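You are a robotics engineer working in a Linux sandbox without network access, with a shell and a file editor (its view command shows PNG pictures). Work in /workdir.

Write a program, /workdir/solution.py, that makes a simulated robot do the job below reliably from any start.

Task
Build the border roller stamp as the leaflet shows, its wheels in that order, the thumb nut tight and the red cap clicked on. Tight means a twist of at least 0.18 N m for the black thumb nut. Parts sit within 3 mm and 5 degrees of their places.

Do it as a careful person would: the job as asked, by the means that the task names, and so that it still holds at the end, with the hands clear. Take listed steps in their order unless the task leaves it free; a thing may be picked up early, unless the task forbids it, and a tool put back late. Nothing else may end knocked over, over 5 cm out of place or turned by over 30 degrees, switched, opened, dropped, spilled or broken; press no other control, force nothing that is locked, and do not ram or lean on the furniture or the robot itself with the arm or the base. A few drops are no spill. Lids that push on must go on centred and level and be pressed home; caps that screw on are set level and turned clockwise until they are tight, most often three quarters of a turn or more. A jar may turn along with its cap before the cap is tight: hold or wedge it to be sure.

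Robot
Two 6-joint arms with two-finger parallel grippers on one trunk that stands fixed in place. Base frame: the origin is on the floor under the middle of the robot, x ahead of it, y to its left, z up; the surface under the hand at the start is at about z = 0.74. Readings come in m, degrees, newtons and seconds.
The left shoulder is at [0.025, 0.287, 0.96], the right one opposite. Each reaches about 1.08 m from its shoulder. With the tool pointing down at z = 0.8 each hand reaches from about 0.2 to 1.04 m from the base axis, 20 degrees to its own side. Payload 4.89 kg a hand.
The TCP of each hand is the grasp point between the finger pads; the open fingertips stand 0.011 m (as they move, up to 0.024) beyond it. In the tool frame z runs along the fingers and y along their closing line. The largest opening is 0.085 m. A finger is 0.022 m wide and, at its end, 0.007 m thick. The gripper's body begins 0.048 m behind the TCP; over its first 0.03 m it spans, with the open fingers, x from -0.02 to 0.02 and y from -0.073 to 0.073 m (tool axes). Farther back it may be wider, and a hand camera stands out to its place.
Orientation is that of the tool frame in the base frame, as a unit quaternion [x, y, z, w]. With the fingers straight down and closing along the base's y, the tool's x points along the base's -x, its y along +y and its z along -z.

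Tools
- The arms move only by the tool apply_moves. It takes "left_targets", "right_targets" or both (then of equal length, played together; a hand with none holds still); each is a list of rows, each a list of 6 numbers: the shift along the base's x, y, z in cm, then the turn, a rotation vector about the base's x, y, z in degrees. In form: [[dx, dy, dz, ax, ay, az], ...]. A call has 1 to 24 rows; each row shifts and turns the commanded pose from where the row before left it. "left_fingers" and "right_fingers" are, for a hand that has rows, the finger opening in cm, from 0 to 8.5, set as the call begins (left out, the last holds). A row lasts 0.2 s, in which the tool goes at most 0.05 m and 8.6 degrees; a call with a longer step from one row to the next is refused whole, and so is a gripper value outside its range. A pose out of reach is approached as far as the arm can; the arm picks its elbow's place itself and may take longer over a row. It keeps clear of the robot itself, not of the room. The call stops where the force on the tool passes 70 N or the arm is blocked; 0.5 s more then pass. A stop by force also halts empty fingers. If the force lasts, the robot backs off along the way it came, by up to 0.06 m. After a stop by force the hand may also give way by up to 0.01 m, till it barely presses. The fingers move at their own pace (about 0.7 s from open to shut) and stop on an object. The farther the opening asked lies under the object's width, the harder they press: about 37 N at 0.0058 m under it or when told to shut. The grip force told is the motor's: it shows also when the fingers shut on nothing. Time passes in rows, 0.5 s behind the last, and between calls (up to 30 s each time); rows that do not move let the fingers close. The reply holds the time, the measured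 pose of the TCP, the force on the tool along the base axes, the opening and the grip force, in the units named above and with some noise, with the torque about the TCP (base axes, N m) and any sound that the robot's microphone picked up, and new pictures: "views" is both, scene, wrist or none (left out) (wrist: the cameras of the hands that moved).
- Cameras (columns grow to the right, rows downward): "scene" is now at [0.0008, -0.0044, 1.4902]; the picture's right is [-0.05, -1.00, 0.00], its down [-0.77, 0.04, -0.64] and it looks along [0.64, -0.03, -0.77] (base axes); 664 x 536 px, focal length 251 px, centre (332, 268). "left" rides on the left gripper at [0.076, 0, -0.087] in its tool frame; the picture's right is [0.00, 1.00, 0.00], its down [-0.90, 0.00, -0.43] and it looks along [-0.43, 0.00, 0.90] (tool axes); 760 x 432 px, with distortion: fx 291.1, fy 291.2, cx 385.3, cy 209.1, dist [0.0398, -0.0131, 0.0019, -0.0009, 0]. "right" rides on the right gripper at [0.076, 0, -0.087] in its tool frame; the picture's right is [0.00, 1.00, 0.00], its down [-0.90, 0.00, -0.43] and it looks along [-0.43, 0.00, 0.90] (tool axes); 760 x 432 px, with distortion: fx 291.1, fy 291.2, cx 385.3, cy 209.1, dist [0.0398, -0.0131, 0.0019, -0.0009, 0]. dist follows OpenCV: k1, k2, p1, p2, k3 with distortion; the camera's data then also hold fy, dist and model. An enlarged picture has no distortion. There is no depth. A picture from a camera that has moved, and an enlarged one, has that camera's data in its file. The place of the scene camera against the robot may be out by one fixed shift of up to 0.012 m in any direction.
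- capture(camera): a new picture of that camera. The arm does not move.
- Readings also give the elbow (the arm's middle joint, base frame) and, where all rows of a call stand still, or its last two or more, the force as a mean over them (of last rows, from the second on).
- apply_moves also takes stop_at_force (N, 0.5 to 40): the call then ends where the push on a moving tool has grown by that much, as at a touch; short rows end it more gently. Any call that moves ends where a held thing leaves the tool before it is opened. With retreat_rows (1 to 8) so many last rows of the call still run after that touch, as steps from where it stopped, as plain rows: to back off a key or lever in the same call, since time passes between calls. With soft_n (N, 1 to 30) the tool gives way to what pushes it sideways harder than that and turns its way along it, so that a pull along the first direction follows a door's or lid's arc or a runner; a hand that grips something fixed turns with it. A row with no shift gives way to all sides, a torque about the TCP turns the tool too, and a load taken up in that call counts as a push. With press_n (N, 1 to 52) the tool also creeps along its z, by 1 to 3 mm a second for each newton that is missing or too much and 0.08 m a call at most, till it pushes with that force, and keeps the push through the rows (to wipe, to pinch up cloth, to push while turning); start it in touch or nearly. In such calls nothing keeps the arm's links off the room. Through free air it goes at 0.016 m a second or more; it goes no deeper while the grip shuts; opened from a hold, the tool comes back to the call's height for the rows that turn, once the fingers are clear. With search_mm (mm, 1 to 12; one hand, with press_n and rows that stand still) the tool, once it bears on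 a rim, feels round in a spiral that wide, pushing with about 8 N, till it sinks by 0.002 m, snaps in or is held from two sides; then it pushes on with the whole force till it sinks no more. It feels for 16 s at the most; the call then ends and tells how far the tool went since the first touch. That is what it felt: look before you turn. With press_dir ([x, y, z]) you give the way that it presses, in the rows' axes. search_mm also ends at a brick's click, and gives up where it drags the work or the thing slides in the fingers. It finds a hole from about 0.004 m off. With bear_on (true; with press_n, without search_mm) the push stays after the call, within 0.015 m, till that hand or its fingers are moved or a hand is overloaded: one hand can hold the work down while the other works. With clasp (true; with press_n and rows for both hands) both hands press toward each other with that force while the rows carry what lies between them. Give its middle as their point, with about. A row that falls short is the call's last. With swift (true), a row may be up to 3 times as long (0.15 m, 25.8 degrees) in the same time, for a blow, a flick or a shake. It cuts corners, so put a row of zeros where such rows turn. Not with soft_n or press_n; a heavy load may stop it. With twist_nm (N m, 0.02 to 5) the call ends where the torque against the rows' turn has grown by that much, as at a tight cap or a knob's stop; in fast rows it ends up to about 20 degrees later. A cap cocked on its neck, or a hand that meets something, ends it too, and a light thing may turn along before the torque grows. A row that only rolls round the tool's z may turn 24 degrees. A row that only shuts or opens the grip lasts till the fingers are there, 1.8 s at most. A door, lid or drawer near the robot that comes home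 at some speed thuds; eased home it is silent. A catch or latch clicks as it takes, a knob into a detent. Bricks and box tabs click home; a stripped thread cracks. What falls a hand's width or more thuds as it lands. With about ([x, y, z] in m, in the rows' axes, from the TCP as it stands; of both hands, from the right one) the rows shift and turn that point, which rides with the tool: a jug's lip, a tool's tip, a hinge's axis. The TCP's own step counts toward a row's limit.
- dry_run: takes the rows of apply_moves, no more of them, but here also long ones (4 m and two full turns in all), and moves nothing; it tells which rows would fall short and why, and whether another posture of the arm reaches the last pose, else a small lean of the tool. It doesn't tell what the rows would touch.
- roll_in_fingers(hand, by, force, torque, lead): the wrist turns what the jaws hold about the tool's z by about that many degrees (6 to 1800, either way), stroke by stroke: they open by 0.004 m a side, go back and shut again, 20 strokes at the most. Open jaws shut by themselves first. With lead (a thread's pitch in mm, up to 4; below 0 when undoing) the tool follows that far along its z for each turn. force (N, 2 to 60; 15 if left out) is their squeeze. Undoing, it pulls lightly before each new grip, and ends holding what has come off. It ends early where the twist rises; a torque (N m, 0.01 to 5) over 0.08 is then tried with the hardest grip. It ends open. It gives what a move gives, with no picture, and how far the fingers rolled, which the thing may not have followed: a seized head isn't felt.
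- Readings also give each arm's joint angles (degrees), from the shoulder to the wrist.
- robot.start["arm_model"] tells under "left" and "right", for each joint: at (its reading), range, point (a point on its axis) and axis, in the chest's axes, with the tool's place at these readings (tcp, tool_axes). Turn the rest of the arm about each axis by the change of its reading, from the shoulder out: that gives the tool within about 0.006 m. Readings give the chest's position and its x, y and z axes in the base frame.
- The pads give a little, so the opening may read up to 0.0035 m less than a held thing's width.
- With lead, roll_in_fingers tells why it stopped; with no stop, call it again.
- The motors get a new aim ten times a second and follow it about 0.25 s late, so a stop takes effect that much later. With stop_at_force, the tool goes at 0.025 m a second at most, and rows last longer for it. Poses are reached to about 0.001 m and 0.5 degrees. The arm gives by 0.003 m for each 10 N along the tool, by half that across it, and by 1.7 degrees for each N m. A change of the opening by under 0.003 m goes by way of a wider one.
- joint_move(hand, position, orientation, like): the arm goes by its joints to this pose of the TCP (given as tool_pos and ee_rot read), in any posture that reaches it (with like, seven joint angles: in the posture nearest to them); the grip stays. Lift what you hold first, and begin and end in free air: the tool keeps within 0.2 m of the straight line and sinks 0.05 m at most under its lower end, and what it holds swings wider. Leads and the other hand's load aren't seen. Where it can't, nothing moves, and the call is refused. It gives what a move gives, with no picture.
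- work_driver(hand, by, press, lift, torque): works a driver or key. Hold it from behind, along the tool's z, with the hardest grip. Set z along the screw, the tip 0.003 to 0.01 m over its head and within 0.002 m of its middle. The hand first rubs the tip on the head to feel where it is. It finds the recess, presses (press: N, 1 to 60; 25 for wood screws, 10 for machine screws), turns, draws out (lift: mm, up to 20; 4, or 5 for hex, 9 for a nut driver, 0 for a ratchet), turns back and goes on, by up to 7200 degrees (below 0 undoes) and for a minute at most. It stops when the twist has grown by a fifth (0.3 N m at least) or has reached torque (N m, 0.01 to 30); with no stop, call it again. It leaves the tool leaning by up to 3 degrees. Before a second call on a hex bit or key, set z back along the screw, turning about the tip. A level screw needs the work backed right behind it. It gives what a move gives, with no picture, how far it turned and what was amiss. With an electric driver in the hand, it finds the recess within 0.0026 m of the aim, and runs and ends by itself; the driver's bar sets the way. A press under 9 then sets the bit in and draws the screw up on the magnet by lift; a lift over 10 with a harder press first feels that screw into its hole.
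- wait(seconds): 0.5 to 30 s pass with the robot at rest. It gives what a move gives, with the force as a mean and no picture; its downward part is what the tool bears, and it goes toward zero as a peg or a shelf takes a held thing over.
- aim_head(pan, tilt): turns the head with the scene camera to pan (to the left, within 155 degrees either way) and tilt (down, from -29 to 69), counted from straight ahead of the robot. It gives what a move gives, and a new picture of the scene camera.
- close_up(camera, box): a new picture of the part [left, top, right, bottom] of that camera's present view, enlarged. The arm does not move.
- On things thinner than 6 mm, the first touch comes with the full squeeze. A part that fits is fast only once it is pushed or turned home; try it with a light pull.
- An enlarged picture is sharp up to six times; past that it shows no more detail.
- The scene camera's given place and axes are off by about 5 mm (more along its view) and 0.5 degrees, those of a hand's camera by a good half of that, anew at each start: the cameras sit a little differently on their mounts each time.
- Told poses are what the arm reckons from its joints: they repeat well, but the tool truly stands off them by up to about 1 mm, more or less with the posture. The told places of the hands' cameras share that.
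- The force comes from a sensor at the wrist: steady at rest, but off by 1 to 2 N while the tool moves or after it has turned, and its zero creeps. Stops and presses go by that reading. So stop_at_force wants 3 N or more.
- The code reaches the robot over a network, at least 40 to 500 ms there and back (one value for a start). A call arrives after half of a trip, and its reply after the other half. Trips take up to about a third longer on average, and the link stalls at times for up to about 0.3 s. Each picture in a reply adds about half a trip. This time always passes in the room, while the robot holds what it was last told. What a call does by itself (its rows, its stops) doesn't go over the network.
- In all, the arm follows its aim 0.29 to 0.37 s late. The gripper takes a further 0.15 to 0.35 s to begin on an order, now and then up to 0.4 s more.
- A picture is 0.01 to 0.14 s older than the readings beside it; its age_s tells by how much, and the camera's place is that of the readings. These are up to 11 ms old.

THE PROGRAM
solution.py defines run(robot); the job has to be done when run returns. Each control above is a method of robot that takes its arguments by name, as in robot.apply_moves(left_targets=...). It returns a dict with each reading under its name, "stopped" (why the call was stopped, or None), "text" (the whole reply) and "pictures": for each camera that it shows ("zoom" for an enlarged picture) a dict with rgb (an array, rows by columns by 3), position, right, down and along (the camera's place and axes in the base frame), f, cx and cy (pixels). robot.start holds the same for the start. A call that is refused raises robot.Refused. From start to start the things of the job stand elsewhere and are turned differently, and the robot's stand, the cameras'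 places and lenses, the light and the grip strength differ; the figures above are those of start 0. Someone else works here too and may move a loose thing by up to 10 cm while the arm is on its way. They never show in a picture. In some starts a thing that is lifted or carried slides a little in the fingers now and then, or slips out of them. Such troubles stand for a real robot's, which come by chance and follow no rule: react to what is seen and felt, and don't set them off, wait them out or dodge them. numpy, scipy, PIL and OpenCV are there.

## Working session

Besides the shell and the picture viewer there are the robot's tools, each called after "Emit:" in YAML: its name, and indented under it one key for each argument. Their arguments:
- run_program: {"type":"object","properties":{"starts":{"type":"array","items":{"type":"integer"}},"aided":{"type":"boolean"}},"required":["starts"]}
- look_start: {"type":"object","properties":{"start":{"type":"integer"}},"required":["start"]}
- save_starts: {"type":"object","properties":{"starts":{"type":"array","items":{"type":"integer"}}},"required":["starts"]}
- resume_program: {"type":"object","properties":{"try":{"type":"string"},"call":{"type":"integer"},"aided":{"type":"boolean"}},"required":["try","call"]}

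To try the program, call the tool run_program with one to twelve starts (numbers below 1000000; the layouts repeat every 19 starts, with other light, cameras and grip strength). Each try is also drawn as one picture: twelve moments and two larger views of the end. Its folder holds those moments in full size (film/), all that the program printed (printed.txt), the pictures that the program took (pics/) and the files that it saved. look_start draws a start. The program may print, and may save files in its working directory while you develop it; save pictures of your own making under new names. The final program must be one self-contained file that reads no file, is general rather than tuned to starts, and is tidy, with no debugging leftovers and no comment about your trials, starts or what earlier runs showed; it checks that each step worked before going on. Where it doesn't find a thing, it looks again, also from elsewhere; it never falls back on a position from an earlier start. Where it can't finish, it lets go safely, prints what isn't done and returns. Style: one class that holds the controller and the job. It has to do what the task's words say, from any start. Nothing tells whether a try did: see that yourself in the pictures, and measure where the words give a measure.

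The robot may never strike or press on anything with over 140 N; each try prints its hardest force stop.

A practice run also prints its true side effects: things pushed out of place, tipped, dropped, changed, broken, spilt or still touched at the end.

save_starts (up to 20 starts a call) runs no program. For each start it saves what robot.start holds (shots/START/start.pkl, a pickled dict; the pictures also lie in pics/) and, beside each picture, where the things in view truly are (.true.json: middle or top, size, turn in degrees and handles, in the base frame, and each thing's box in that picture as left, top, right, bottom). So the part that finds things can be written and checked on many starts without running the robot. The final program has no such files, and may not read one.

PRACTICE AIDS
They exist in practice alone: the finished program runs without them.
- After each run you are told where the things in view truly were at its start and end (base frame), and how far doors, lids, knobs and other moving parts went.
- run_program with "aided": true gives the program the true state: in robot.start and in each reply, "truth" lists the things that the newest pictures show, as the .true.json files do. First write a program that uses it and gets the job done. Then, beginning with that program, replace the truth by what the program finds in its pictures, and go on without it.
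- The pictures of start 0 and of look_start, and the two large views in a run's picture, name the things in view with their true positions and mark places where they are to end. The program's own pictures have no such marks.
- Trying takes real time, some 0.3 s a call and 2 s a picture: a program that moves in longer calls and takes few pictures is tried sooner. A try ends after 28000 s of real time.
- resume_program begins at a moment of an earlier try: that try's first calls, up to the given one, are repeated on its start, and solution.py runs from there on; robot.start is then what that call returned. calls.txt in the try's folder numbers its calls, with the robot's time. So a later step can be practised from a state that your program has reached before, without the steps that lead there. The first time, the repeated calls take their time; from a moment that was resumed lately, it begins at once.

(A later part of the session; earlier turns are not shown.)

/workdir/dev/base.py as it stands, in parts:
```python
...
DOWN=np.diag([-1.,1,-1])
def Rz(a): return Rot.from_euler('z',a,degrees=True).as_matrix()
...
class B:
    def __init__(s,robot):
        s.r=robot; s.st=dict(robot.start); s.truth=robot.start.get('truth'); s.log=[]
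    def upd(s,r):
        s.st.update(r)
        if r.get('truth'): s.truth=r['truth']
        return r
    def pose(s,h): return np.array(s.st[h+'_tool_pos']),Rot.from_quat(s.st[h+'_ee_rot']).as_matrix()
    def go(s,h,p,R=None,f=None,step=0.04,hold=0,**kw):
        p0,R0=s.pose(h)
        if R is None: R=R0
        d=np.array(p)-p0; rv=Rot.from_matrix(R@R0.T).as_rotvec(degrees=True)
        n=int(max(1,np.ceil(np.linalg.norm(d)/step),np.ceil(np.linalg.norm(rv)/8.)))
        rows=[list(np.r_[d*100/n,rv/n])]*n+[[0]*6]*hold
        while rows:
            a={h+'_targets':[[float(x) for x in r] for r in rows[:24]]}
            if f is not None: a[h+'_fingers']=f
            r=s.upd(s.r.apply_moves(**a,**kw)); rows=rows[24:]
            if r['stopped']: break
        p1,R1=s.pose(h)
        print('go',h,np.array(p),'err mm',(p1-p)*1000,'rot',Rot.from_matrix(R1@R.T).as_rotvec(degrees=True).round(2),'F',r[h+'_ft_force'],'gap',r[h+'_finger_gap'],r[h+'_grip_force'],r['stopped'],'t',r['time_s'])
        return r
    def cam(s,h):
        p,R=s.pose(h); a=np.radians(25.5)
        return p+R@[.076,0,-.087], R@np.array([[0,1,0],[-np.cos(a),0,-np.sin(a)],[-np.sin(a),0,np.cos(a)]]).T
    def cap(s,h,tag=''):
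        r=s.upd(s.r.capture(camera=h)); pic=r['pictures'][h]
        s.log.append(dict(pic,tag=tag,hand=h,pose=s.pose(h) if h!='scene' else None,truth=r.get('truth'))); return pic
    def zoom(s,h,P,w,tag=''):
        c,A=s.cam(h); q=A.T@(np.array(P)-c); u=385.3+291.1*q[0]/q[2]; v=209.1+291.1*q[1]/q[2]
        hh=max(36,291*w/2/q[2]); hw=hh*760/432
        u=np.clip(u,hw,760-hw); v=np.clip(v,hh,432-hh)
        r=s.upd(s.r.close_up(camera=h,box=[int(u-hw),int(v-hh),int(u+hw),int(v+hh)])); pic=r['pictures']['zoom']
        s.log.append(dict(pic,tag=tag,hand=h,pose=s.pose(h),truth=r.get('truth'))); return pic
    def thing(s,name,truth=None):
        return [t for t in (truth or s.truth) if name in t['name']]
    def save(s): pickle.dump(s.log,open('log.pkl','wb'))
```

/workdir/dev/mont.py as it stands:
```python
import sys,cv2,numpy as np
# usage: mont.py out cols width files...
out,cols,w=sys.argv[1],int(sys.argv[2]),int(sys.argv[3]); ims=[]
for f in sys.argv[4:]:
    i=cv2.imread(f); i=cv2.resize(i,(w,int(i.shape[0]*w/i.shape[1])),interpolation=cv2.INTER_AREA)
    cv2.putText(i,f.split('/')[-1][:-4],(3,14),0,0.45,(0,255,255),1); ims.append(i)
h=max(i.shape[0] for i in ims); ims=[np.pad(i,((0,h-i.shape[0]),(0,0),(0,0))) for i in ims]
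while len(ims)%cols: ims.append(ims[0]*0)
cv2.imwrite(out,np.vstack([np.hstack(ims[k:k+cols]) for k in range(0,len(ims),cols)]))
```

Emit:
run_program:
  starts: [4]
  aided: true

```text
start 4: the program ran to its end; ended at 107 s after 76 calls; force stops 0; side effects: none; picture: runs/004_start4/film.png
truly, at the start (base frame, m): roller stamp frame middle [0.64, -0.086, 0.802], turned -90.0 degrees; green stamp wheel middle [0.709, -0.049, 0.754], turned -69.0 degrees; white spacer ring middle [0.529, -0.106, 0.753], turned 156.0 degrees; pink stamp wheel middle [0.531, 0.139, 0.754], turned -66.0 degrees; white spacer ring middle [0.744, -0.112, 0.753], turned 93.0 degrees; yellow stamp wheel middle [0.679, 0.12, 0.754], turned -165.0 degrees; white spacer ring middle [0.636, 0.047, 0.753], turned -20.0 degrees; purple stamp wheel middle [0.536, -0.013, 0.754], turned -54.0 degrees; white spacer ring middle [0.771, -0.207, 0.753], turned 20.0 degrees; orange stamp wheel middle [0.608, 0.335, 0.745], turned 162.0 degrees; black ink roller middle [0.815, 0.317, 0.781], turned 102.0 degrees; steel bridge plate middle [0.73, -0.28, 0.759], turned -90.0 degrees; black thumb nut middle [0.785, -0.325, 0.756], turned -86.0 degrees; red axle cap middle [0.365, -0.261, 0.745], turned 43.0 degrees; roller project board middle [0.66, -0.065, 0.748], turned -90.0 degrees
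truly, at the end (base frame, m): roller stamp frame middle [0.64, -0.086, 0.802], turned -90.0 degrees; green stamp wheel middle [0.709, -0.049, 0.754], turned -69.0 degrees; white spacer ring middle [0.529, -0.106, 0.753], turned 156.0 degrees; pink stamp wheel middle [0.531, 0.139, 0.754], turned -66.0 degrees; white spacer ring middle [0.744, -0.112, 0.753], turned 93.0 degrees; yellow stamp wheel middle [0.679, 0.12, 0.754], turned -165.0 degrees; white spacer ring middle [0.636, 0.047, 0.753], turned -20.0 degrees; purple stamp wheel middle [0.536, -0.013, 0.754], turned -54.0 degrees; white spacer ring middle [0.771, -0.207, 0.753], turned 20.0 degrees; orange stamp wheel middle [0.608, 0.335, 0.745], turned 162.0 degrees; black ink roller middle [0.815, 0.317, 0.781], turned 102.0 degrees; steel bridge plate middle [0.73, -0.28, 0.759], turned -90.0 degrees; black thumb nut middle [0.785, -0.325, 0.756], turned -86.0 degrees; red axle cap middle [0.365, -0.261, 0.745], turned 43.0 degrees; roller project board middle [0.66, -0.065, 0.748], turned -90.0 degrees
w 9 (left hand): the force on the tool changed by as much as was asked; the commanded pose now lies on the row's line, as far along as the tool got t 85.8
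TOUCH 2.2 [0.4494, 0.2504, 0.7641] [0.2, -0.2, 0.3] 0.0224
go left [0.45  0.25  0.772] err mm [ 0.8 -0.2 -0.2] rot [ 0.    0.   -0.11] F [-0.4, 0.0, 0.0] gap 0.0145 0.1 None t 89.1
go left [0.45  0.25  0.745] err mm [ 0.7 -0.2 19.5] rot [ 0.    0.   -0.11] F [0.4, 0.3, 0.7] gap 0.0145 0.1 stopped in row 9 (left hand): the force on the tool changed by as much as was asked; the commanded pose now lies on the row's line, as far along as the tool got t 91.4
TOUCH 1.4 [0.4507, 0.2498, 0.7645] [0.2, 0.6, 0.3] 0.0145
go left [0.45  0.25  0.772] err mm [-0.3 -0.3 -0.5] rot [ 0.    0.   -0.11] F [0.1, 0.1, -0.4] gap 0.0 30.3 None t 94.7
go left [0.45  0.25  0.745] err mm [-0.4 -0.2 18.8] rot [ 0.    0.   -0.11] F [0.2, 0.5, 0.6] gap 0.0 30.7 stopped in row 9 (left hand): the force on the tool changed by as much as was asked; the commanded pose now lies on the row's line, as far along as the tool got t 97.0
TOUCH 0 [0.4496, 0.2498, 0.7638] [0.0, 0.3, 0.4] 0.0
time_s: 98.6
left_tool_pos: [0.4496, 0.2498, 0.7638]
left_ee_rot: [0.001, 1.0, 0.0, 0.0]
left_ft_force: [0.0, 0.3, 0.4]
left_mean force: [-0.1, 0.47, 0.34]
left_ft_torque: [-0.03, -0.02, 0.0]
left_finger_gap: 0.0
left_grip_force: 30.4
left_joint angles: [5.2, 19.1, 0.0, 136.1, 155.2, 90.0, 5.1]
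left_elbow: [0.1981, 0.4001, 1.3619]
right_tool_pos: [0.6218, -0.3166, 1.1029]
right_ee_rot: [0.0, 1.0, 0.0, 0.0]
right_ft_force: [0.5, 0.2, -0.3]
right_mean force: [0.5, 0.19, -0.21]
right_ft_torque: [-0.03, 0.07, 0.0]
right_finger_gap: 0.0852
right_grip_force: 0.1
right_joint angles: [-3.1, 8.8, 0.0, 86.4, 95.1, 90.0, -3.2]
right_elbow: [0.1249, -0.417, 1.38]
chest position: [-0.0001, 0.0, 0.96]
chest axes: [[1.0, 0.0, 0.0], [0.0, 1.0, 0.0], [0.0, 0.0, 1.0]]
head pan, tilt: [4.5, 52.1]
go left [0.45 0.25 0.85] err mm [ 0.1  0.2 -0.6] rot [-0.11  0.23  0.34] F [-0.2, 0.0, 0.3] gap 0.0 30.3 None t 99.9
go left [0.45 0.25 0.85] err mm [-0.1  0.2 -0.1] rot [-0.11 -0.11 -0.11] F [-0.2, 0.2, 0.2] gap 0.0 30.0 None t 101.6
go left [0.45 0.25 0.85] err mm [-0.1  0.2 -0.1] rot [-0.11 -0.11 -0.11] F [0.1, 0.1, 0.0] gap 0.0219 0.1 None t 103.5
go left [0.45 0.25 0.85] err mm [-0.1 -0.3  0.9] rot [ 0.46  0.   -0.11] F [0.0, 0.3, 0.4] gap 0.05 0.1 None t 105.3
go left [0.45 0.25 0.85] err mm [ 0.1 -0.4  0. ] rot [-0.11 -0.11  0.46] F [-0.2, -0.2, 0.7] gap 0.0848 0.1 None t 107.1
```

```bash
cd /workdir; head -42 runs/004_start4/printed.txt; grep TOUCH runs/004_start4/printed.txt
```

```text
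go left [0.45 0.25 0.8 ] err mm [0.1 0.7 0.6] rot [0. 0. 0.] F [-0.2, -0.1, 0.1] gap 0.0852 0.2 None t 2.2
wait [0.1 0.7 0.7] [0.0, 1.0, 0.0, 0.0] [0.0, -0.2, 0.0] 0.0852 3.2 None
wait [0.1 0.7 0.7] [0.0, 1.0, 0.0, 0.0] [0.1, -0.3, 0.3] 0.0852 4.3 None
wait [0.1 0.7 0.7] [0.0, 1.0, 0.0, 0.0] [0.1, -0.3, 0.1] 0.0852 5.3 None
wait [0.1 0.7 0.7] [0.0, 1.0, 0.0, 0.0] [0.1, -0.4, 0.3] 0.0852 6.4 None
zero [0.1 0.7 0.7] [0.0, 1.0, 0.0, 0.0] [0.1, -0.5, 0.3] 0.0852 7.3 None
zero [0.1 0.7 0.7] [0.0, 1.0, 0.0, 0.0] [0.1, -0.5, 0.3] 0.0852 8.2 None
zero [0.1 0.7 0.7] [0.0, 1.0, 0.0, 0.0] [-0.1, -0.5, 0.3] 0.0852 9.2 None
+x.3 [0.1 0.7 0.7] [0.0, 1.0, 0.0, 0.0] [0.0, -0.4, 0.2] 0.0852 10.1 None
+x.3 [0.1 0.7 0.7] [0.0, 1.0, 0.0, 0.0] [-0.1, 0.0, 0.2] 0.0852 11.0 None
+x.3 [1.3 0.9 0.7] [0.0, 1.0, 0.0, 0.0] [-0.3, -0.2, 0.1] 0.0852 12.0 None
+x.3 [1.3 0.8 0.7] [0.0, 1.0, 0.0, 0.0] [-0.4, -0.2, 0.2] 0.0852 12.9 None
+x.3 [1.3 0.9 0.7] [0.0, 1.0, 0.0, 0.0] [-0.3, -0.2, 0.1] 0.0852 13.8 None
+x.3 [1.8 0.1 0.5] [0.0, 1.0, 0.0, 0.0] [-0.3, -0.1, 0.3] 0.0852 14.8 None
-x.3 [1.7 0.2 0.6] [0.0, 1.0, 0.0, 0.0] [-0.4, 0.0, 0.1] 0.0852 15.7 None
-x.3 [1.8 0.2 0.6] [0.0, 1.0, 0.0, 0.0] [-0.3, 0.0, 0.1] 0.0852 16.6 None
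-x.3 [ 0.9 -0.1  0.7] [0.0, 1.0, 0.0, 0.0] [0.2, -0.1, 0.2] 0.0852 17.6 None
-x.3 [ 0.9 -0.1  0.7] [0.0, 1.0, 0.0, 0.0] [-0.1, -0.2, 0.3] 0.0852 18.6 None
-x.3 [1.  0.  0.7] [0.0, 1.0, 0.0, 0.0] [-0.3, -0.2, 0.2] 0.0852 19.5 None
-x.3 [-0.2 -0.1  0.7] [0.0, 1.0, 0.0, 0.0] [0.0, -0.1, 0.2] 0.0852 20.4 None
+y.3 [-0.3  0.   0.7] [0.0, 1.0, 0.0, 0.0] [-0.4, -0.1, 0.0] 0.0852 21.4 None
+y.3 [-0.2  1.   0.8] [0.0, 1.0, -0.001, 0.0] [0.0, -0.2, 0.0] 0.0852 22.3 None
+y.3 [-0.3  1.   0.8] [0.0, 1.0, 0.0, 0.0] [0.3, -0.4, 0.1] 0.0852 23.2 None
-y.3 [-0.3  1.   0.8] [0.0, 1.0, 0.0, 0.0] [0.2, -0.6, 0.1] 0.0852 24.2 None
-y.3 [-0.3  1.   0.8] [0.0, 1.0, 0.0, 0.0] [0.2, -0.5, 0.2] 0.0852 25.1 None
-y.3 [-0.1 -0.1  0.7] [0.0, 1.0, 0.0, 0.0] [-0.3, -0.3, -0.1] 0.0852 26.0 None
up [59.9 60.6 60.3] [-0.131, 0.991, -0.003, 0.001] [0.7, -0.3, 0.1] 0.0852 27.4 None
down [0.1 0.6 0.2] [0.001, 1.0, 0.002, 0.001] [0.1, -0.3, -0.1] 0.0852 28.7 None
wait [0.2 0.7 0.2] [0.001, 1.0, 0.001, 0.0] [0.3, 0.4, 0.4] 0.0852 29.8 None
wait [0.2 0.7 0.2] [0.001, 1.0, 0.001, 0.0] [0.3, 0.1, 0.1] 0.0852 30.8 None
wait [0.2 0.7 0.2] [0.001, 1.0, 0.001, 0.0] [0.4, 0.4, 0.3] 0.0852 31.9 None
up [59.5 60.3 60.3] [-0.13, 0.991, -0.002, 0.002] [1.2, -0.5, 0.4] 0.0852 33.2 None
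down [-0.3  0.4  0.7] [0.001, 1.0, 0.001, 0.001] [0.2, 0.1, 0.1] 0.0852 34.5 None
wait [-0.1  0.4  0.8] [0.001, 1.0, 0.0, 0.001] [0.1, 0.2, 0.5] 0.0852 35.6 None
wait [-0.1  0.4  0.8] [0.001, 1.0, 0.0, 0.001] [0.1, 0.1, 0.3] 0.0852 36.6 None
wait [-0.1  0.4  0.8] [0.001, 1.0, 0.0, 0.001] [0.4, -0.3, 0.4] 0.0852 37.7 None
-z5 [ 0.2  0.1 -5.1] [0.001, 1.0, 0.0, 0.001] [-0.1, -0.1, 0.1] 0.0852 38.8 None
-z5 [ 0.1 -0.1 -9.9] [0.001, 1.0, 0.0, 0.0] [0.1, -0.1, 0.3] 0.0852 40.0 None
-z5 [  0.3   0.3 -14.2] [0.001, 1.0, 0.0, 0.001] [0.4, -0.2, 0.3] 0.0852 41.1 None
-z5 [  0.1   0.2 -19.9] [0.001, 1.0, 0.0, 0.0] [0.0, 0.4, 0.2] 0.0852 42.2 None
go left [0.45  0.25  0.772] err mm [0.1 0.2 0.4] rot [ 0.   -0.11 -0.11] F [-0.1, -0.3, 0.3] gap 0.0852 0.1 None t 44.0
go left [0.45  0.25  0.745] err mm [0.1 0.2 5.8] rot [ 0.    0.   -0.11] F [-0.2, 0.1, 0.4] gap 0.0852 0.3 stopped in row 20 (left hand): the force on the tool changed by as much as was asked; the commanded pose now lies on the row's line, as far along as the tool got t 48.5
TOUCH 8.5 [0.45, 0.2502, 0.7508] [-0.1, 0.5, -0.2] 0.0852
TOUCH 7 [0.4498, 0.2501, 0.7561] [0.4, 0.3, 0.4] 0.0704
TOUCH 6 [0.45, 0.2501, 0.7589] [0.3, -0.6, 0.8] 0.0604
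TOUCH 5 [0.4497, 0.2494, 0.7608] [0.2, -0.1, 0.7] 0.0503
TOUCH 4 [0.4506, 0.2506, 0.7625] [-0.1, 0.1, 0.4] 0.0405
TOUCH 2.8 [0.4499, 0.2494, 0.7636] [0.1, -0.4, 0.5] 0.0284
TOUCH 2.2 [0.4494, 0.2504, 0.7641] [0.2, -0.2, 0.3] 0.0224
TOUCH 1.4 [0.4507, 0.2498, 0.7645] [0.2, 0.6, 0.3] 0.0145
TOUCH 0 [0.4496, 0.2498, 0.7638] [0.0, 0.3, 0.4] 0.0
```

```bash
cd /workdir; python3 - <<'E'
s=open('dev/base.py').read()
s=s.replace("s.log=[]\n","s.log=[]; s.cmd={h:s.pose(h) for h in ('left','right')}\n")
s=s.replace("        p0,R0=s.pose(h)\n        if R is None","        p0,R0=s.cmd[h]\n        if R is None")
s=s.replace("        p1,R1=s.pose(h)\n","""        p1,R1=s.pose(h)
        s.cmd[h]=(np.array(p,float),R)
        if r['stopped'] and "row's line" in r['stopped']: s.cmd[h]=(p0+d*((p1-p0)@d)/(d@d),R)
        elif r['stopped'] or 'press_n' in kw or 'soft_n' in kw: s.cmd[h]=(p1,R1)
""")
s=s.replace("r['stopped'],'t'","(r['stopped'] or '')[:70],'t'")
s+='''
def tip(g): return np.interp(g,[0,.014,.022,.028,.04,.05,.06,.07,.085],[.0238,.0244,.0241,.0236,.0225,.0208,.0189,.0161,.0108])
def extra(r): return [l for l in r['text'].split('\\n') if not any(l.startswith(k) for k in ('time_s','left_tool','left_ee','left_ft_f','left_fin','left_grip','left_j','left_el','right_tool','right_ee','right_ft_f','right_fin','right_grip','right_j','right_el','chest','head'))]
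'''
open('dev/base.py','w').write(s)
E
cat > dev/e3.py <<'E'
def run(robot):
    b=B(robot); T=b.truth
    A=np.array([0.64,-0.005]); A2=np.array([0.64,-0.045]); top=0.856
    park={'left':[0.5,0.35,0.95],'right':[0.5,-0.42,0.95]}
    sp=b.thing('spacer',T)
    seq=[(b.thing('green',T)[0],'left'),(sp[0],'left'),(b.thing('pink',T)[0],'left'),(sp[2],'left'),(b.thing('yellow',T)[0],'left'),(sp[1],'left'),(b.thing('purple',T)[0],'left'),(sp[3],'right'),(b.thing('orange',T)[0],'left'),(b.thing('ink roller',T)[0],'left'),(b.thing('bridge',T)[0],'right')]
    b.go('right',park['right']); last='left'
    for t,h in seq:
        if h!=last: b.go(last,park[last])
        last=h
        print('=====',t['name'])
        c=np.array(t['centre']); w=t['size'][1]; foot=t['foot_top_z'][0]; H=t['size'][2]
        R=Rz(-90 if h=='left' else 90)@DOWN
        tz=foot+0.0015
        if 'ink roller' in t['name']: tz=foot+H-0.025
        if 'bridge' in t['name']: tz=foot+0.0005
        z=tz+tip(w); drop=z-foot
        b.go(h,[c[0],c[1],0.93],R,f=w*100+1.4)
        b.go(h,[c[0],c[1],z+0.012],R)
        b.go(h,[c[0],c[1],z],R,stop_at_force=5)
        b.go(h,b.cmd[h][0],R,f=w*100-0.6)
        b.go(h,[c[0],c[1],top+drop+0.02],R)
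        a=A2 if 'ink roller' in t['name'] else (A+A2)/2 if 'bridge' in t['name'] else A
        b.go(h,[a[0],a[1],top+drop+0.02],R)
        b.go(h,[a[0],a[1],top+drop+0.004],R)
        b.zoom(h,[a[0],a[1],top+0.005],0.07,t['name'])
        depth=0.075 if 'ink roller' in t['name'] else 0.07
        r=b.go(h,[a[0],a[1],top+drop-depth],R,step=0.003,stop_at_force=4)
        print('depth',top+drop-b.pose(h)[0][2])
        if top+drop-b.pose(h)[0][2]<0.0215:
            r=b.go(h,b.cmd[h][0],R,hold=3,press_n=6,search_mm=3); print(extra(r))
            r=b.go(h,b.cmd[h][0]-[0,0,0.04],R,step=0.003,stop_at_force=4)
            print('depth',top+drop-b.pose(h)[0][2])
        b.cap(h)
        r=b.go(h,b.cmd[h][0],R,f=w*100+1.0); print(extra(r))
        b.go(h,[a[0],a[1],0.93],R)
        b.zoom(h,[a[0],a[1],0.8],0.12)
        print([(x['name'],x['centre'],x['tilt']) for x in b.truth if np.linalg.norm(np.array(x['centre'][:2])-a)<0.03 or 'frame' in x['name']])
    b.save()
E
cat dev/base.py dev/e3.py > solution.py
```

```text
(no output)
```

Emit:
run_program:
  starts: [4]
  aided: true

```text
start 4: the program ran to its end; ended at 267 s after 157 calls; force stops 0; side effects: none; picture: runs/005_start4/film.png
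truly, at the start (base frame, m): roller stamp frame middle [0.64, -0.086, 0.802], turned -90.0 degrees; green stamp wheel middle [0.709, -0.049, 0.754], turned -69.0 degrees; white spacer ring middle [0.529, -0.106, 0.753], turned 156.0 degrees; pink stamp wheel middle [0.531, 0.139, 0.754], turned -66.0 degrees; white spacer ring middle [0.744, -0.112, 0.753], turned 93.0 degrees; yellow stamp wheel middle [0.679, 0.12, 0.754], turned -165.0 degrees; white spacer ring middle [0.636, 0.047, 0.753], turned -20.0 degrees; purple stamp wheel middle [0.536, -0.013, 0.754], turned -54.0 degrees; white spacer ring middle [0.771, -0.207, 0.753], turned 20.0 degrees; orange stamp wheel middle [0.608, 0.335, 0.745], turned 162.0 degrees; black ink roller middle [0.815, 0.317, 0.781], turned 102.0 degrees; steel bridge plate middle [0.73, -0.28, 0.759], turned -90.0 degrees; black thumb nut middle [0.785, -0.325, 0.756], turned -86.0 degrees; red axle cap middle [0.365, -0.261, 0.745], turned 43.0 degrees; roller project board middle [0.66, -0.065, 0.748], turned -90.0 degrees
truly, at the end (base frame, m): roller stamp frame middle [0.638, -0.085, 0.802], turned -90.0 degrees; green stamp wheel middle [0.639, -0.003, 0.759], turned -71.0 degrees; pink stamp wheel middle [0.639, -0.003, 0.777], turned -68.0 degrees; yellow stamp wheel middle [0.639, -0.003, 0.795], turned -167.0 degrees; purple stamp wheel middle [0.546, -0.064, 0.754], turned -55.0 degrees; orange stamp wheel middle [0.639, -0.003, 0.82], turned 160.0 degrees; black ink roller middle [0.638, -0.043, 0.795], turned 98.0 degrees; steel bridge plate middle [0.638, -0.022, 0.84], turned -91.0 degrees; black thumb nut middle [0.785, -0.325, 0.756], turned -86.0 degrees; red axle cap middle [0.365, -0.261, 0.745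], turned 43.0 degrees; roller project board middle [0.66, -0.065, 0.748], turned -90.0 degrees; roller stamp leaflet middle [0.935, -0.065, 0.873], turned -90.0 degrees
err mm [0.3 1.6 0.3] rot [-0.16  0.    0.  ] F [0.0, 0.0, -0.3] gap 0.0417 0.0  t 236.4
go right [ 0.73   -0.28    0.7811] err mm [0.3 1.6 0.3] rot [-0.08  0.08  0.  ] F [-0.2, -0.3, -0.2] gap 0.0281 33.5  t 238.6
go right [ 0.73   -0.28    0.9001] err mm [ 0.1  1.4 -0.6] rot [-0.08  0.08  0.  ] F [-0.4, 0.0, -1.0] gap 0.0281 33.3  t 240.0
go right [ 0.64   -0.025   0.9001] err mm [-0.3  1.5  0.1] rot [-0.08  0.08  0.  ] F [-0.2, -0.3, -1.2] gap 0.0281 33.3  t 242.1
go right [ 0.64   -0.025   0.8841] err mm [0.1 1.6 0.5] rot [-0.16  0.    0.  ] F [0.3, 0.1, -0.7] gap 0.0281 32.8  t 243.0
go right [ 0.64   -0.025   0.8101] err mm [ 0.4  1.1 51.7] rot [-0.16  0.    0.  ] F [-0.5, -0.1, 0.6] gap 0.0281 33.4 stopped in row 10 (right hand): the force on the tool changed by as mu t 245.7
depth 0.018299999999999872
go right [ 0.64   -0.025   0.8618] err mm [-1.6  2.9  0. ] rot [-0.08 -0.24 -0.81] F [-0.8, -4.2, 6.0] gap 0.0281 33.6  t 263.0
['left_mean force: [-0.24, -0.37, -0.42]', 'left_ft_torque: [0.0, 0.02, -0.03]', 'right_mean force: [-0.59, -0.08, 4.97]', 'right_ft_torque: [0.07, -0.04, -0.04]', "right joints allow a turn about the tool's z of: [240.0, -110.0]", 'the right tool went since the first touch: [-0.002, 0.0016, 0.0]']
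go right [ 0.6384 -0.0221  0.8218] err mm [ 0.   0.1 40.1] rot [-0.08 -0.24 -0.81] F [0.8, -2.5, 2.0] gap 0.0281 33.1 stopped in row 3 (right hand): the force on the tool changed by as muc t 264.1
depth 0.018199999999999883
go right [ 0.6384 -0.0221  0.8619] err mm [-0.3  1.3  0. ] rot [-0.08 -0.24 -0.65] F [-0.2, 0.0, 0.3] gap 0.0381 0.0  t 265.5
['left_mean force: [-0.22, -0.35, -0.16]', 'left_ft_torque: [0.04, -0.03, 0.0]', 'right_mean force: [0.09, -0.68, 0.54]', 'right_ft_torque: [-0.01, 0.0, 0.0]', "right joints allow a turn about the tool's z of: [240.0, -110.0]"]
go right [ 0.64  -0.025  0.93 ] err mm [-0.6  1.5 -0.4] rot [-0.08 -0.24 -0.81] F [0.0, 0.3, -0.2] gap 0.0381 0.0  t 266.7
[('roller stamp frame', [0.638, -0.085, 0.802], 0), ('green stamp wheel', [0.639, -0.003, 0.759], 0), ('white spacer ring', [0.639, -0.003, 0.768], 0), ('pink stamp wheel', [0.639, -0.003, 0.777], 0), ('white spacer ring', [0.639, -0.003, 0.803], 0), ('yellow stamp wheel', [0.639, -0.003, 0.795], 0), ('white spacer ring', [0.639, -0.003, 0.786], 0), ('white spacer ring', [0.639, -0.003, 0.811], 0), ('orange stamp wheel', [0.639, -0.003, 0.82], 0), ('black ink roller', [0.638, -0.043, 0.795], 0), ('steel bridge plate', [0.638, -0.022, 0.84], 0)]
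```

```bash
cd /workdir; grep -v "None\|  t " runs/005_start4/printed.txt | cut -c1-330; sed -n 2,14p runs/005_start4/printed.txt
```

```text
===== green stamp wheel
go left [ 0.64   -0.005   0.8083] err mm [-0.1  0.6 67.6] rot [-0.08 -0.08 -0.08] F [-0.8, -0.3, -0.2] gap 0.0496 24.7 stopped in row 4 (left hand): the force on the tool changed by as much t 15.2
depth 0.0023999999999999577
go left [ 0.64   -0.005   0.8759] err mm [ -3.6  -0.7 -68.6] rot [-0.08 -0.08 -0.08] F [0.5, 0.3, 0.7] gap 0.0496 24.5 stopped in row 4 (left hand): it sank and bears again, or is held from t 31.4
['left_mean force: [-0.27, -0.05, 3.79]', 'left_ft_torque: [-0.03, 0.0, -0.01]', 'right_mean force: [0.22, 0.12, -0.28]', 'right_ft_torque: [-0.03, 0.02, 0.0]', "left joints allow a turn about the tool's z of: [110.0, -240.0]", 'the left tool went since the first touch: [-0.0035, -0.0008, -0.0527]', 'stopped in row 4 (left hand)
go left [ 0.6364 -0.0057  0.7673] err mm [ 0.  0. 40.] rot [-0.08 -0.08 -0.08] F [-0.2, -0.4, 0.3] gap 0.0496 25.9 stopped in row 3 (left hand): the force on the tool changed by as much t 32.5
depth 0.07099999999999995
['left_mean force: [0.2, -0.15, 0.32]', 'left_ft_torque: [0.02, 0.06, 0.0]', 'right_mean force: [0.23, -0.06, -0.21]', 'right_ft_torque: [0.03, 0.03, 0.0]', "left joints allow a turn about the tool's z of: [110.0, -240.0]"]
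[('roller stamp frame', [0.641, -0.086, 0.802], 0), ('green stamp wheel', [0.637, -0.005, 0.759], 0)]
===== white spacer ring
go left [ 0.64   -0.005   0.8116] err mm [ 0.4  0.1 68.4] rot [-0.08 -0.24 -0.08] F [-0.1, -0.3, 0.2] gap 0.0216 25.9 stopped in row 4 (left hand): the force on the tool changed by as much t 48.4
depth 0.0015999999999999348
go left [ 0.64  -0.005  0.88 ] err mm [ -1.    0.5 -72.5] rot [-0.08 -0.08 -0.08] F [-0.2, -0.2, 0.8] gap 0.0216 26.2 stopped in row 4 (left hand): it sank and bears again, or is held from t 58.6
['left_mean force: [-0.72, -0.26, 2.21]', 'left_ft_torque: [0.07, -0.04, -0.02]', 'right_mean force: [0.17, 0.29, -0.35]', 'right_ft_torque: [0.02, -0.02, 0.02]', "left joints allow a turn about the tool's z of: [110.0, -240.0]", 'the left tool went since the first touch: [-0.0013, 0.0005, -0.0557]', 'stopped in row 4 (left hand
go left [ 0.639  -0.0045  0.7675] err mm [ 0.  0. 40.] rot [-0.08 -0.08 -0.08] F [-0.3, -0.2, 0.6] gap 0.0216 25.4 stopped in row 3 (left hand): the force on the tool changed by as much t 59.7
depth 0.07409999999999994
['left_mean force: [0.02, -0.37, 0.03]', 'left_ft_torque: [0.06, -0.01, 0.01]', 'right_mean force: [-0.08, 0.22, -0.1]', 'right_ft_torque: [-0.05, 0.01, 0.0]', "left joints allow a turn about the tool's z of: [110.0, -240.0]"]
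[('roller stamp frame', [0.641, -0.086, 0.802], 0), ('green stamp wheel', [0.639, -0.005, 0.759], 0), ('white spacer ring', [0.639, -0.005, 0.768], 0)]
===== pink stamp wheel
go left [ 0.64   -0.005   0.8083] err mm [ 0.1  0.3 50.4] rot [-0.08 -0.08 -0.16] F [-0.5, -0.6, 0.3] gap 0.0496 25.3 stopped in row 10 (left hand): the force on the tool changed by as muc t 76.3
depth 0.01959999999999995
go left [ 0.64   -0.005   0.8587] err mm [ -0.5  -0.7 -51.4] rot [ 0.   -0.32 -0.08] F [0.7, -0.3, 0.7] gap 0.0496 25.3 stopped in row 4 (left hand): it sank and bears again, or is held from t 83.4
['left_mean force: [-0.33, 0.01, 2.18]', 'left_ft_torque: [0.03, 0.05, 0.04]', 'right_mean force: [-0.21, 0.21, -0.36]', 'right_ft_torque: [0.02, 0.03, 0.0]', "left joints allow a turn about the tool's z of: [110.0, -240.0]", 'the left tool went since the first touch: [-0.0005, -0.0006, -0.0512]', 'stopped in row 4 (left hand): 
go left [ 0.6395 -0.0057  0.7673] err mm [ 0.  0. 40.] rot [-0.16 -0.32 -0.08] F [0.0, -0.3, 0.4] gap 0.0496 25.4 stopped in row 3 (left hand): the force on the tool changed by as much t 84.5
depth 0.07099999999999995
['left_mean force: [0.12, -0.1, 0.3]', 'left_ft_torque: [0.0, 0.07, 0.0]', 'right_mean force: [0.52, -0.06, -0.06]', 'right_ft_torque: [0.0, 0.09, 0.0]', "left joints allow a turn about the tool's z of: [110.0, -240.0]"]
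[('roller stamp frame', [0.642, -0.087, 0.802], 0), ('green stamp wheel', [0.64, -0.006, 0.759], 0), ('white spacer ring', [0.64, -0.005, 0.768], 0), ('pink stamp wheel', [0.64, -0.006, 0.777], 0)]
===== white spacer ring
depth 0.07069999999999999
['left_mean force: [0.38, 0.0, 0.28]', 'left_ft_torque: [0.03, 0.06, 0.0]', 'right_mean force: [0.2, 0.15, -0.32]', 'right_ft_torque: [-0.02, 0.04, 0.0]', "left joints allow a turn about the tool's z of: [110.0, -240.0]"]
[('roller stamp frame', [0.642, -0.087, 0.802], 0), ('green stamp wheel', [0.64, -0.005, 0.759], 0), ('white spacer ring', [0.64, -0.005, 0.768], 0), ('pink stamp wheel', [0.64, -0.005, 0.777], 0), ('white spacer ring', [0.64, -0.005, 0.786], 0)]
===== yellow stamp wheel
go left [ 0.64   -0.005   0.8083] err mm [ 0.  -0.2  2.7] rot [-0.08 -0.41 -0.16] F [0.2, -0.3, 0.2] gap 0.05 26.3 stopped in row 24 (left hand): the force on the tool changed by as muc t 123.5
depth 0.06729999999999992
['left_mean force: [0.38, -0.29, -0.35]', 'left_ft_torque: [0.06, 0.09, -0.03]', 'right_mean force: [0.15, -0.07, -0.53]', 'right_ft_torque: [0.01, 0.02, -0.01]', "left joints allow a turn about the tool's z of: [110.0, -240.0]"]
[('roller stamp frame', [0.642, -0.086, 0.802], 0), ('green stamp wheel', [0.64, -0.005, 0.759], 0), ('white spacer ring', [0.641, -0.005, 0.768], 0), ('pink stamp wheel', [0.64, -0.005, 0.777], 0), ('yellow stamp wheel', [0.64, -0.005, 0.795], 0), ('white spacer ring', [0.64, -0.005, 0.786], 0)]
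===== white spacer ring
go left [ 0.64   -0.005   0.8116] err mm [-0.4  0.  14. ] rot [-0.08 -0.4  -0.08] F [0.6, -0.3, 0.3] gap 0.0219 25.1 stopped in row 23 (left hand): the force on the tool changed by as muc t 142.1
depth 0.05599999999999994
['left_mean force: [0.52, -0.3, -0.42]', 'left_ft_torque: [0.06, 0.02, 0.02]', 'right_mean force: [0.09, -0.07, -0.46]', 'right_ft_torque: [-0.01, -0.01, 0.0]', "left joints allow a turn about the tool's z of: [110.0, -240.0]"]
[('roller stamp frame', [0.642, -0.086, 0.802], 0), ('green stamp wheel', [0.64, -0.005, 0.759], 0), ('white spacer ring', [0.641, -0.005, 0.768], 0), ('pink stamp wheel', [0.64, -0.005, 0.777], 0), ('white spacer ring', [0.64, -0.005, 0.804], 0), ('yellow stamp wheel', [0.64, -0.005, 0.795], 0), ('white spacer ring', [0.64, -0.
===== purple stamp wheel
go left [ 0.64   -0.005   0.8083] err mm [-0.5  0.2 13.2] rot [-0.16 -0.32 -0.16] F [-0.1, -0.6, 1.2] gap 0.0449 0.3 stopped in row 23 (left hand): the force on the tool changed by as muc t 159.2
depth 0.05679999999999996
['left_mean force: [-0.16, -0.56, 0.07]', 'left_ft_torque: [0.1, -0.03, -0.02]', 'right_mean force: [0.02, 0.06, -0.6]', 'right_ft_torque: [0.01, 0.01, 0.0]', "left joints allow a turn about the tool's z of: [110.0, -240.0]"]
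[('roller stamp frame', [0.642, -0.086, 0.802], 0), ('green stamp wheel', [0.64, -0.005, 0.759], 0), ('white spacer ring', [0.641, -0.005, 0.768], 0), ('pink stamp wheel', [0.64, -0.005, 0.777], 0), ('white spacer ring', [0.64, -0.005, 0.804], 0), ('yellow stamp wheel', [0.64, -0.005, 0.795], 0), ('white spacer ring', [0.64, -0.
===== white spacer ring
go right [ 0.64   -0.005   0.8116] err mm [ 0.3  1.  20.5] rot [0.24 0.24 0.  ] F [-0.1, 0.6, 0.9] gap 0.0219 25.2 stopped in row 20 (right hand): the force on the tool changed by as mu t 182.0
depth 0.04949999999999999
['left_mean force: [-0.34, -0.41, -0.03]', 'left_ft_torque: [0.06, -0.05, -0.02]', 'right_mean force: [0.16, 0.35, 0.16]', 'right_ft_torque: [-0.04, 0.05, 0.0]', "right joints allow a turn about the tool's z of: [240.0, -110.0]"]
[('roller stamp frame', [0.642, -0.086, 0.802], 0), ('green stamp wheel', [0.64, -0.005, 0.759], 0), ('white spacer ring', [0.64, -0.005, 0.768], 0), ('pink stamp wheel', [0.64, -0.005, 0.777], 0), ('white spacer ring', [0.64, -0.005, 0.804], 0), ('yellow stamp wheel', [0.64, -0.005, 0.795], 0), ('white spacer ring', [0.64, -0.0
===== orange stamp wheel
go left [ 0.64   -0.005   0.8083] err mm [ 0.1 -0.1 29.6] rot [-0.08 -0.41 -0.16] F [0.4, -0.6, 1.0] gap 0.05 25.5 stopped in row 17 (left hand): the force on the tool changed by as muc t 203.4
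depth 0.04039999999999999
['left_mean force: [0.12, -0.5, -0.05]', 'left_ft_torque: [0.06, 0.01, 0.0]', 'right_mean force: [-0.01, -0.13, -0.08]', 'right_ft_torque: [0.03, -0.01, -0.01]', "left joints allow a turn about the tool's z of: [110.0, -240.0]"]
[('roller stamp frame', [0.642, -0.086, 0.802], 0), ('green stamp wheel', [0.64, -0.005, 0.759], 0), ('white spacer ring', [0.64, -0.005, 0.768], 0), ('pink stamp wheel', [0.64, -0.005, 0.777], 0), ('white spacer ring', [0.64, -0.005, 0.803], 0), ('yellow stamp wheel', [0.64, -0.005, 0.795], 0), ('white spacer ring', [0.64, -0.0
===== black ink roller
depth 0.07439999999999991
['left_mean force: [-0.61, -0.48, -0.41]', 'left_ft_torque: [0.02, -0.05, 0.03]', 'right_mean force: [0.07, -0.46, -0.07]', 'right_ft_torque: [0.06, 0.02, -0.01]', "left joints allow a turn about the tool's z of: [110.0, -230.0]"]
[('roller stamp frame', [0.642, -0.086, 0.802], 0), ('black ink roller', [0.641, -0.045, 0.795], 0), ('roller project board', [0.66, -0.065, 0.748], 0)]
===== steel bridge plate
go right [ 0.64   -0.025   0.8101] err mm [ 0.4  1.1 51.7] rot [-0.16  0.    0.  ] F [-0.5, -0.1, 0.6] gap 0.0281 33.4 stopped in row 10 (right hand): the force on the tool changed by as mu t 245.7
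depth 0.018299999999999872
['left_mean force: [-0.24, -0.37, -0.42]', 'left_ft_torque: [0.0, 0.02, -0.03]', 'right_mean force: [-0.59, -0.08, 4.97]', 'right_ft_torque: [0.07, -0.04, -0.04]', "right joints allow a turn about the tool's z of: [240.0, -110.0]", 'the right tool went since the first touch: [-0.002, 0.0016, 0.0]']
go right [ 0.6384 -0.0221  0.8218] err mm [ 0.   0.1 40.1] rot [-0.08 -0.24 -0.81] F [0.8, -2.5, 2.0] gap 0.0281 33.1 stopped in row 3 (right hand): the force on the tool changed by as muc t 264.1
depth 0.018199999999999883
['left_mean force: [-0.22, -0.35, -0.16]', 'left_ft_torque: [0.04, -0.03, 0.0]', 'right_mean force: [0.09, -0.68, 0.54]', 'right_ft_torque: [-0.01, 0.0, 0.0]', "right joints allow a turn about the tool's z of: [240.0, -110.0]"]
[('roller stamp frame', [0.638, -0.085, 0.802], 0), ('green stamp wheel', [0.639, -0.003, 0.759], 0), ('white spacer ring', [0.639, -0.003, 0.768], 0), ('pink stamp wheel', [0.639, -0.003, 0.777], 0), ('white spacer ring', [0.639, -0.003, 0.803], 0), ('yellow stamp wheel', [0.639, -0.003, 0.795], 0), ('white spacer ring', [0.639
===== green stamp wheel
go left [ 0.709 -0.049  0.93 ] err mm [-0.4 -0.1  0.4] rot [-0.    0.16 -0.08] F [-2.5, 2.2, -0.7] gap 0.0644 0.1  t 5.1
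go left [ 0.709  -0.049   0.7833] err mm [ 0.4 -0.2  0.7] rot [-0.08  0.24 -0.08] F [-1.6, 2.1, -0.5] gap 0.0644 0.2  t 6.6
go left [ 0.709  -0.049   0.7713] err mm [0.5 0.1 0.6] rot [-0.08  0.4  -0.08] F [0.4, 0.0, 1.0] gap 0.0644 0.1  t 7.8
go left [ 0.709  -0.049   0.7713] err mm [0.2 0.1 0.1] rot [-0.08 -0.08 -0.08] F [0.3, 0.1, 0.7] gap 0.0496 25.1  t 9.9
go left [ 0.709  -0.049   0.8983] err mm [0.2 0.  0.4] rot [-0.08 -0.08 -0.08] F [-0.3, 0.0, -0.1] gap 0.0496 25.6  t 11.4
go left [ 0.64   -0.005   0.8983] err mm [0.2 0.5 0. ] rot [-0.08 -0.08 -0.08] F [0.3, -0.2, 0.2] gap 0.0496 25.3  t 12.8
go left [ 0.64   -0.005   0.8823] err mm [0.2 0.2 0.8] rot [-0.08 -0.08 -0.08] F [0.5, 0.2, 0.2] gap 0.0496 24.5  t 13.7
go left [ 0.64   -0.005   0.8083] err mm [-0.1  0.6 67.6] rot [-0.08 -0.08 -0.08] F [-0.8, -0.3, -0.2] gap 0.0496 24.7 stopped in row 4 (left hand): the force on the tool changed by as much t 15.2
depth 0.0023999999999999577
go left [ 0.64   -0.005   0.8759] err mm [ -3.6  -0.7 -68.6] rot [-0.08 -0.08 -0.08] F [0.5, 0.3, 0.7] gap 0.0496 24.5 stopped in row 4 (left hand): it sank and bears again, or is held from t 31.4
['left_mean force: [-0.27, -0.05, 3.79]', 'left_ft_torque: [-0.03, 0.0, -0.01]', 'right_mean force: [0.22, 0.12, -0.28]', 'right_ft_torque: [-0.03, 0.02, 0.0]', "left joints allow a turn about the tool's z of: [110.0, -240.0]", 'the left tool went since the first touch: [-0.0035, -0.0008, -0.0527]', 'stopped in row 4 (left hand): it sank and bears again, or is held from two sides; the commanded pose is now the measured one']
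go left [ 0.6364 -0.0057  0.7673] err mm [ 0.  0. 40.] rot [-0.08 -0.08 -0.08] F [-0.2, -0.4, 0.3] gap 0.0496 25.9 stopped in row 3 (left hand): the force on the tool changed by as much t 32.5
```

```bash
cd /workdir/runs/005_start4/pics; ls *.png | tr '\n' ' '; Z=($(ls *zoom.png)); C=($(ls *left.png)); python3 /workdir/dev/mont.py /workdir/pics/m.png 3 560 ${Z[0]} ${C[1]} ${Z[1]} ${Z[2]} ${Z[4]} ${Z[16]} ${Z[18]} ${Z[20]} ${Z[21]}
```

```text
000_left.png 000_right.png 000_scene.png 011_zoom.png 016_left.png 019_zoom.png 029_zoom.png 035_left.png 038_zoom.png 048_zoom.png 054_left.png 057_zoom.png 067_zoom.png 071_left.png 074_zoom.png 084_zoom.png 087_left.png 090_zoom.png 099_zoom.png 102_left.png 105_zoom.png 114_zoom.png 117_left.png 120_zoom.png 131_zoom.png 133_right.png 136_zoom.png 147_zoom.png 149_left.png 152_zoom.png 161_zoom.png 165_left.png 168_zoom.png 178_zoom.png 183_right.png 186_zoom.png 
```

View /workdir/pics/m.png

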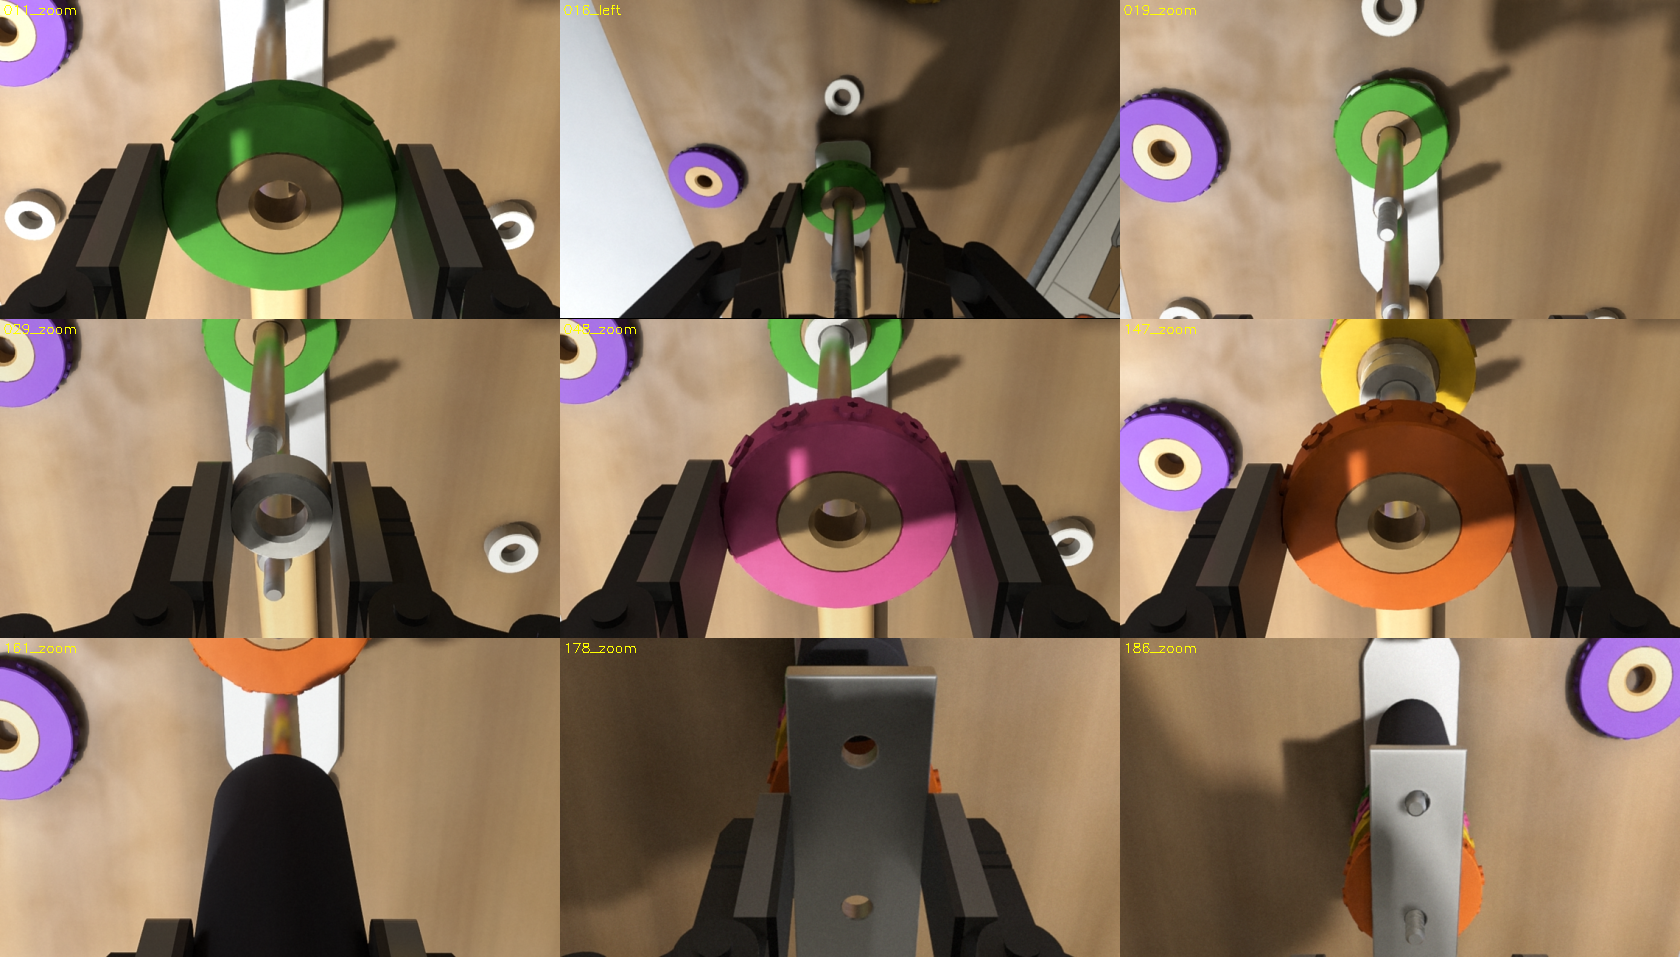

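```bash
cd /workdir; tail -2 runs/005_start4/calls.txt; cat > dev/e4.py <<'E'
def run(robot):
    b=B(robot)
    A=np.array([0.6388,-0.003]); top=0.8555; h='right'
    R=Rz(90)@DOWN
    def tr():
        b.zoom(h,[A[0],A[1],0.85],0.05)
        print('   TRUTH',[(x['name'],x['centre'],x['yaw'],x['tilt']) for x in b.truth if any(k in x['name'] for k in('frame','nut','cap'))])
    c=[0.785,-0.325]; w=0.026; foot=0.749
    z=foot+0.003+tip(w); drop=z-foot
    b.go(h,[c[0],c[1],0.93],R,f=w*100+1.4)
    b.go(h,[c[0],c[1],z+0.012],R)
    b.go(h,[c[0],c[1],z],R,stop_at_force=5)
    b.go(h,b.cmd[h][0],R,f=w*100-0.6)
    b.go(h,[c[0],c[1],top+drop+0.02],R)
    b.go(h,[A[0],A[1],top+drop+0.02],R)
    b.go(h,[A[0],A[1],top+drop+0.004],R)
    tr()
    r=b.go(h,[A[0],A[1],top+drop-0.012],R,step=0.001,stop_at_force=3)
    print('depth',top+drop-b.pose(h)[0][2]); tr()
    r=b.go(h,b.cmd[h][0],R,hold=5,press_n=4); print(extra(r)); print('depth',top+drop-b.pose(h)[0][2])
    r=b.upd(robot.apply_moves(right_targets=[[0,0,0,0,0,-15]]*12,press_n=4,twist_nm=0.15)); print(extra(r),r['right_tool_pos']); tr()
    for k in range(4):
        r=b.upd(robot.roll_in_fingers(hand=h,by=720 if k==0 else 1440,lead=1.0,torque=0.08)); print(r['text']); tr()
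    b.save()
E
cat dev/base.py dev/e4.py > solution.py
```

```text
156 266.7 s apply_moves
157 266.7 s close_up
```

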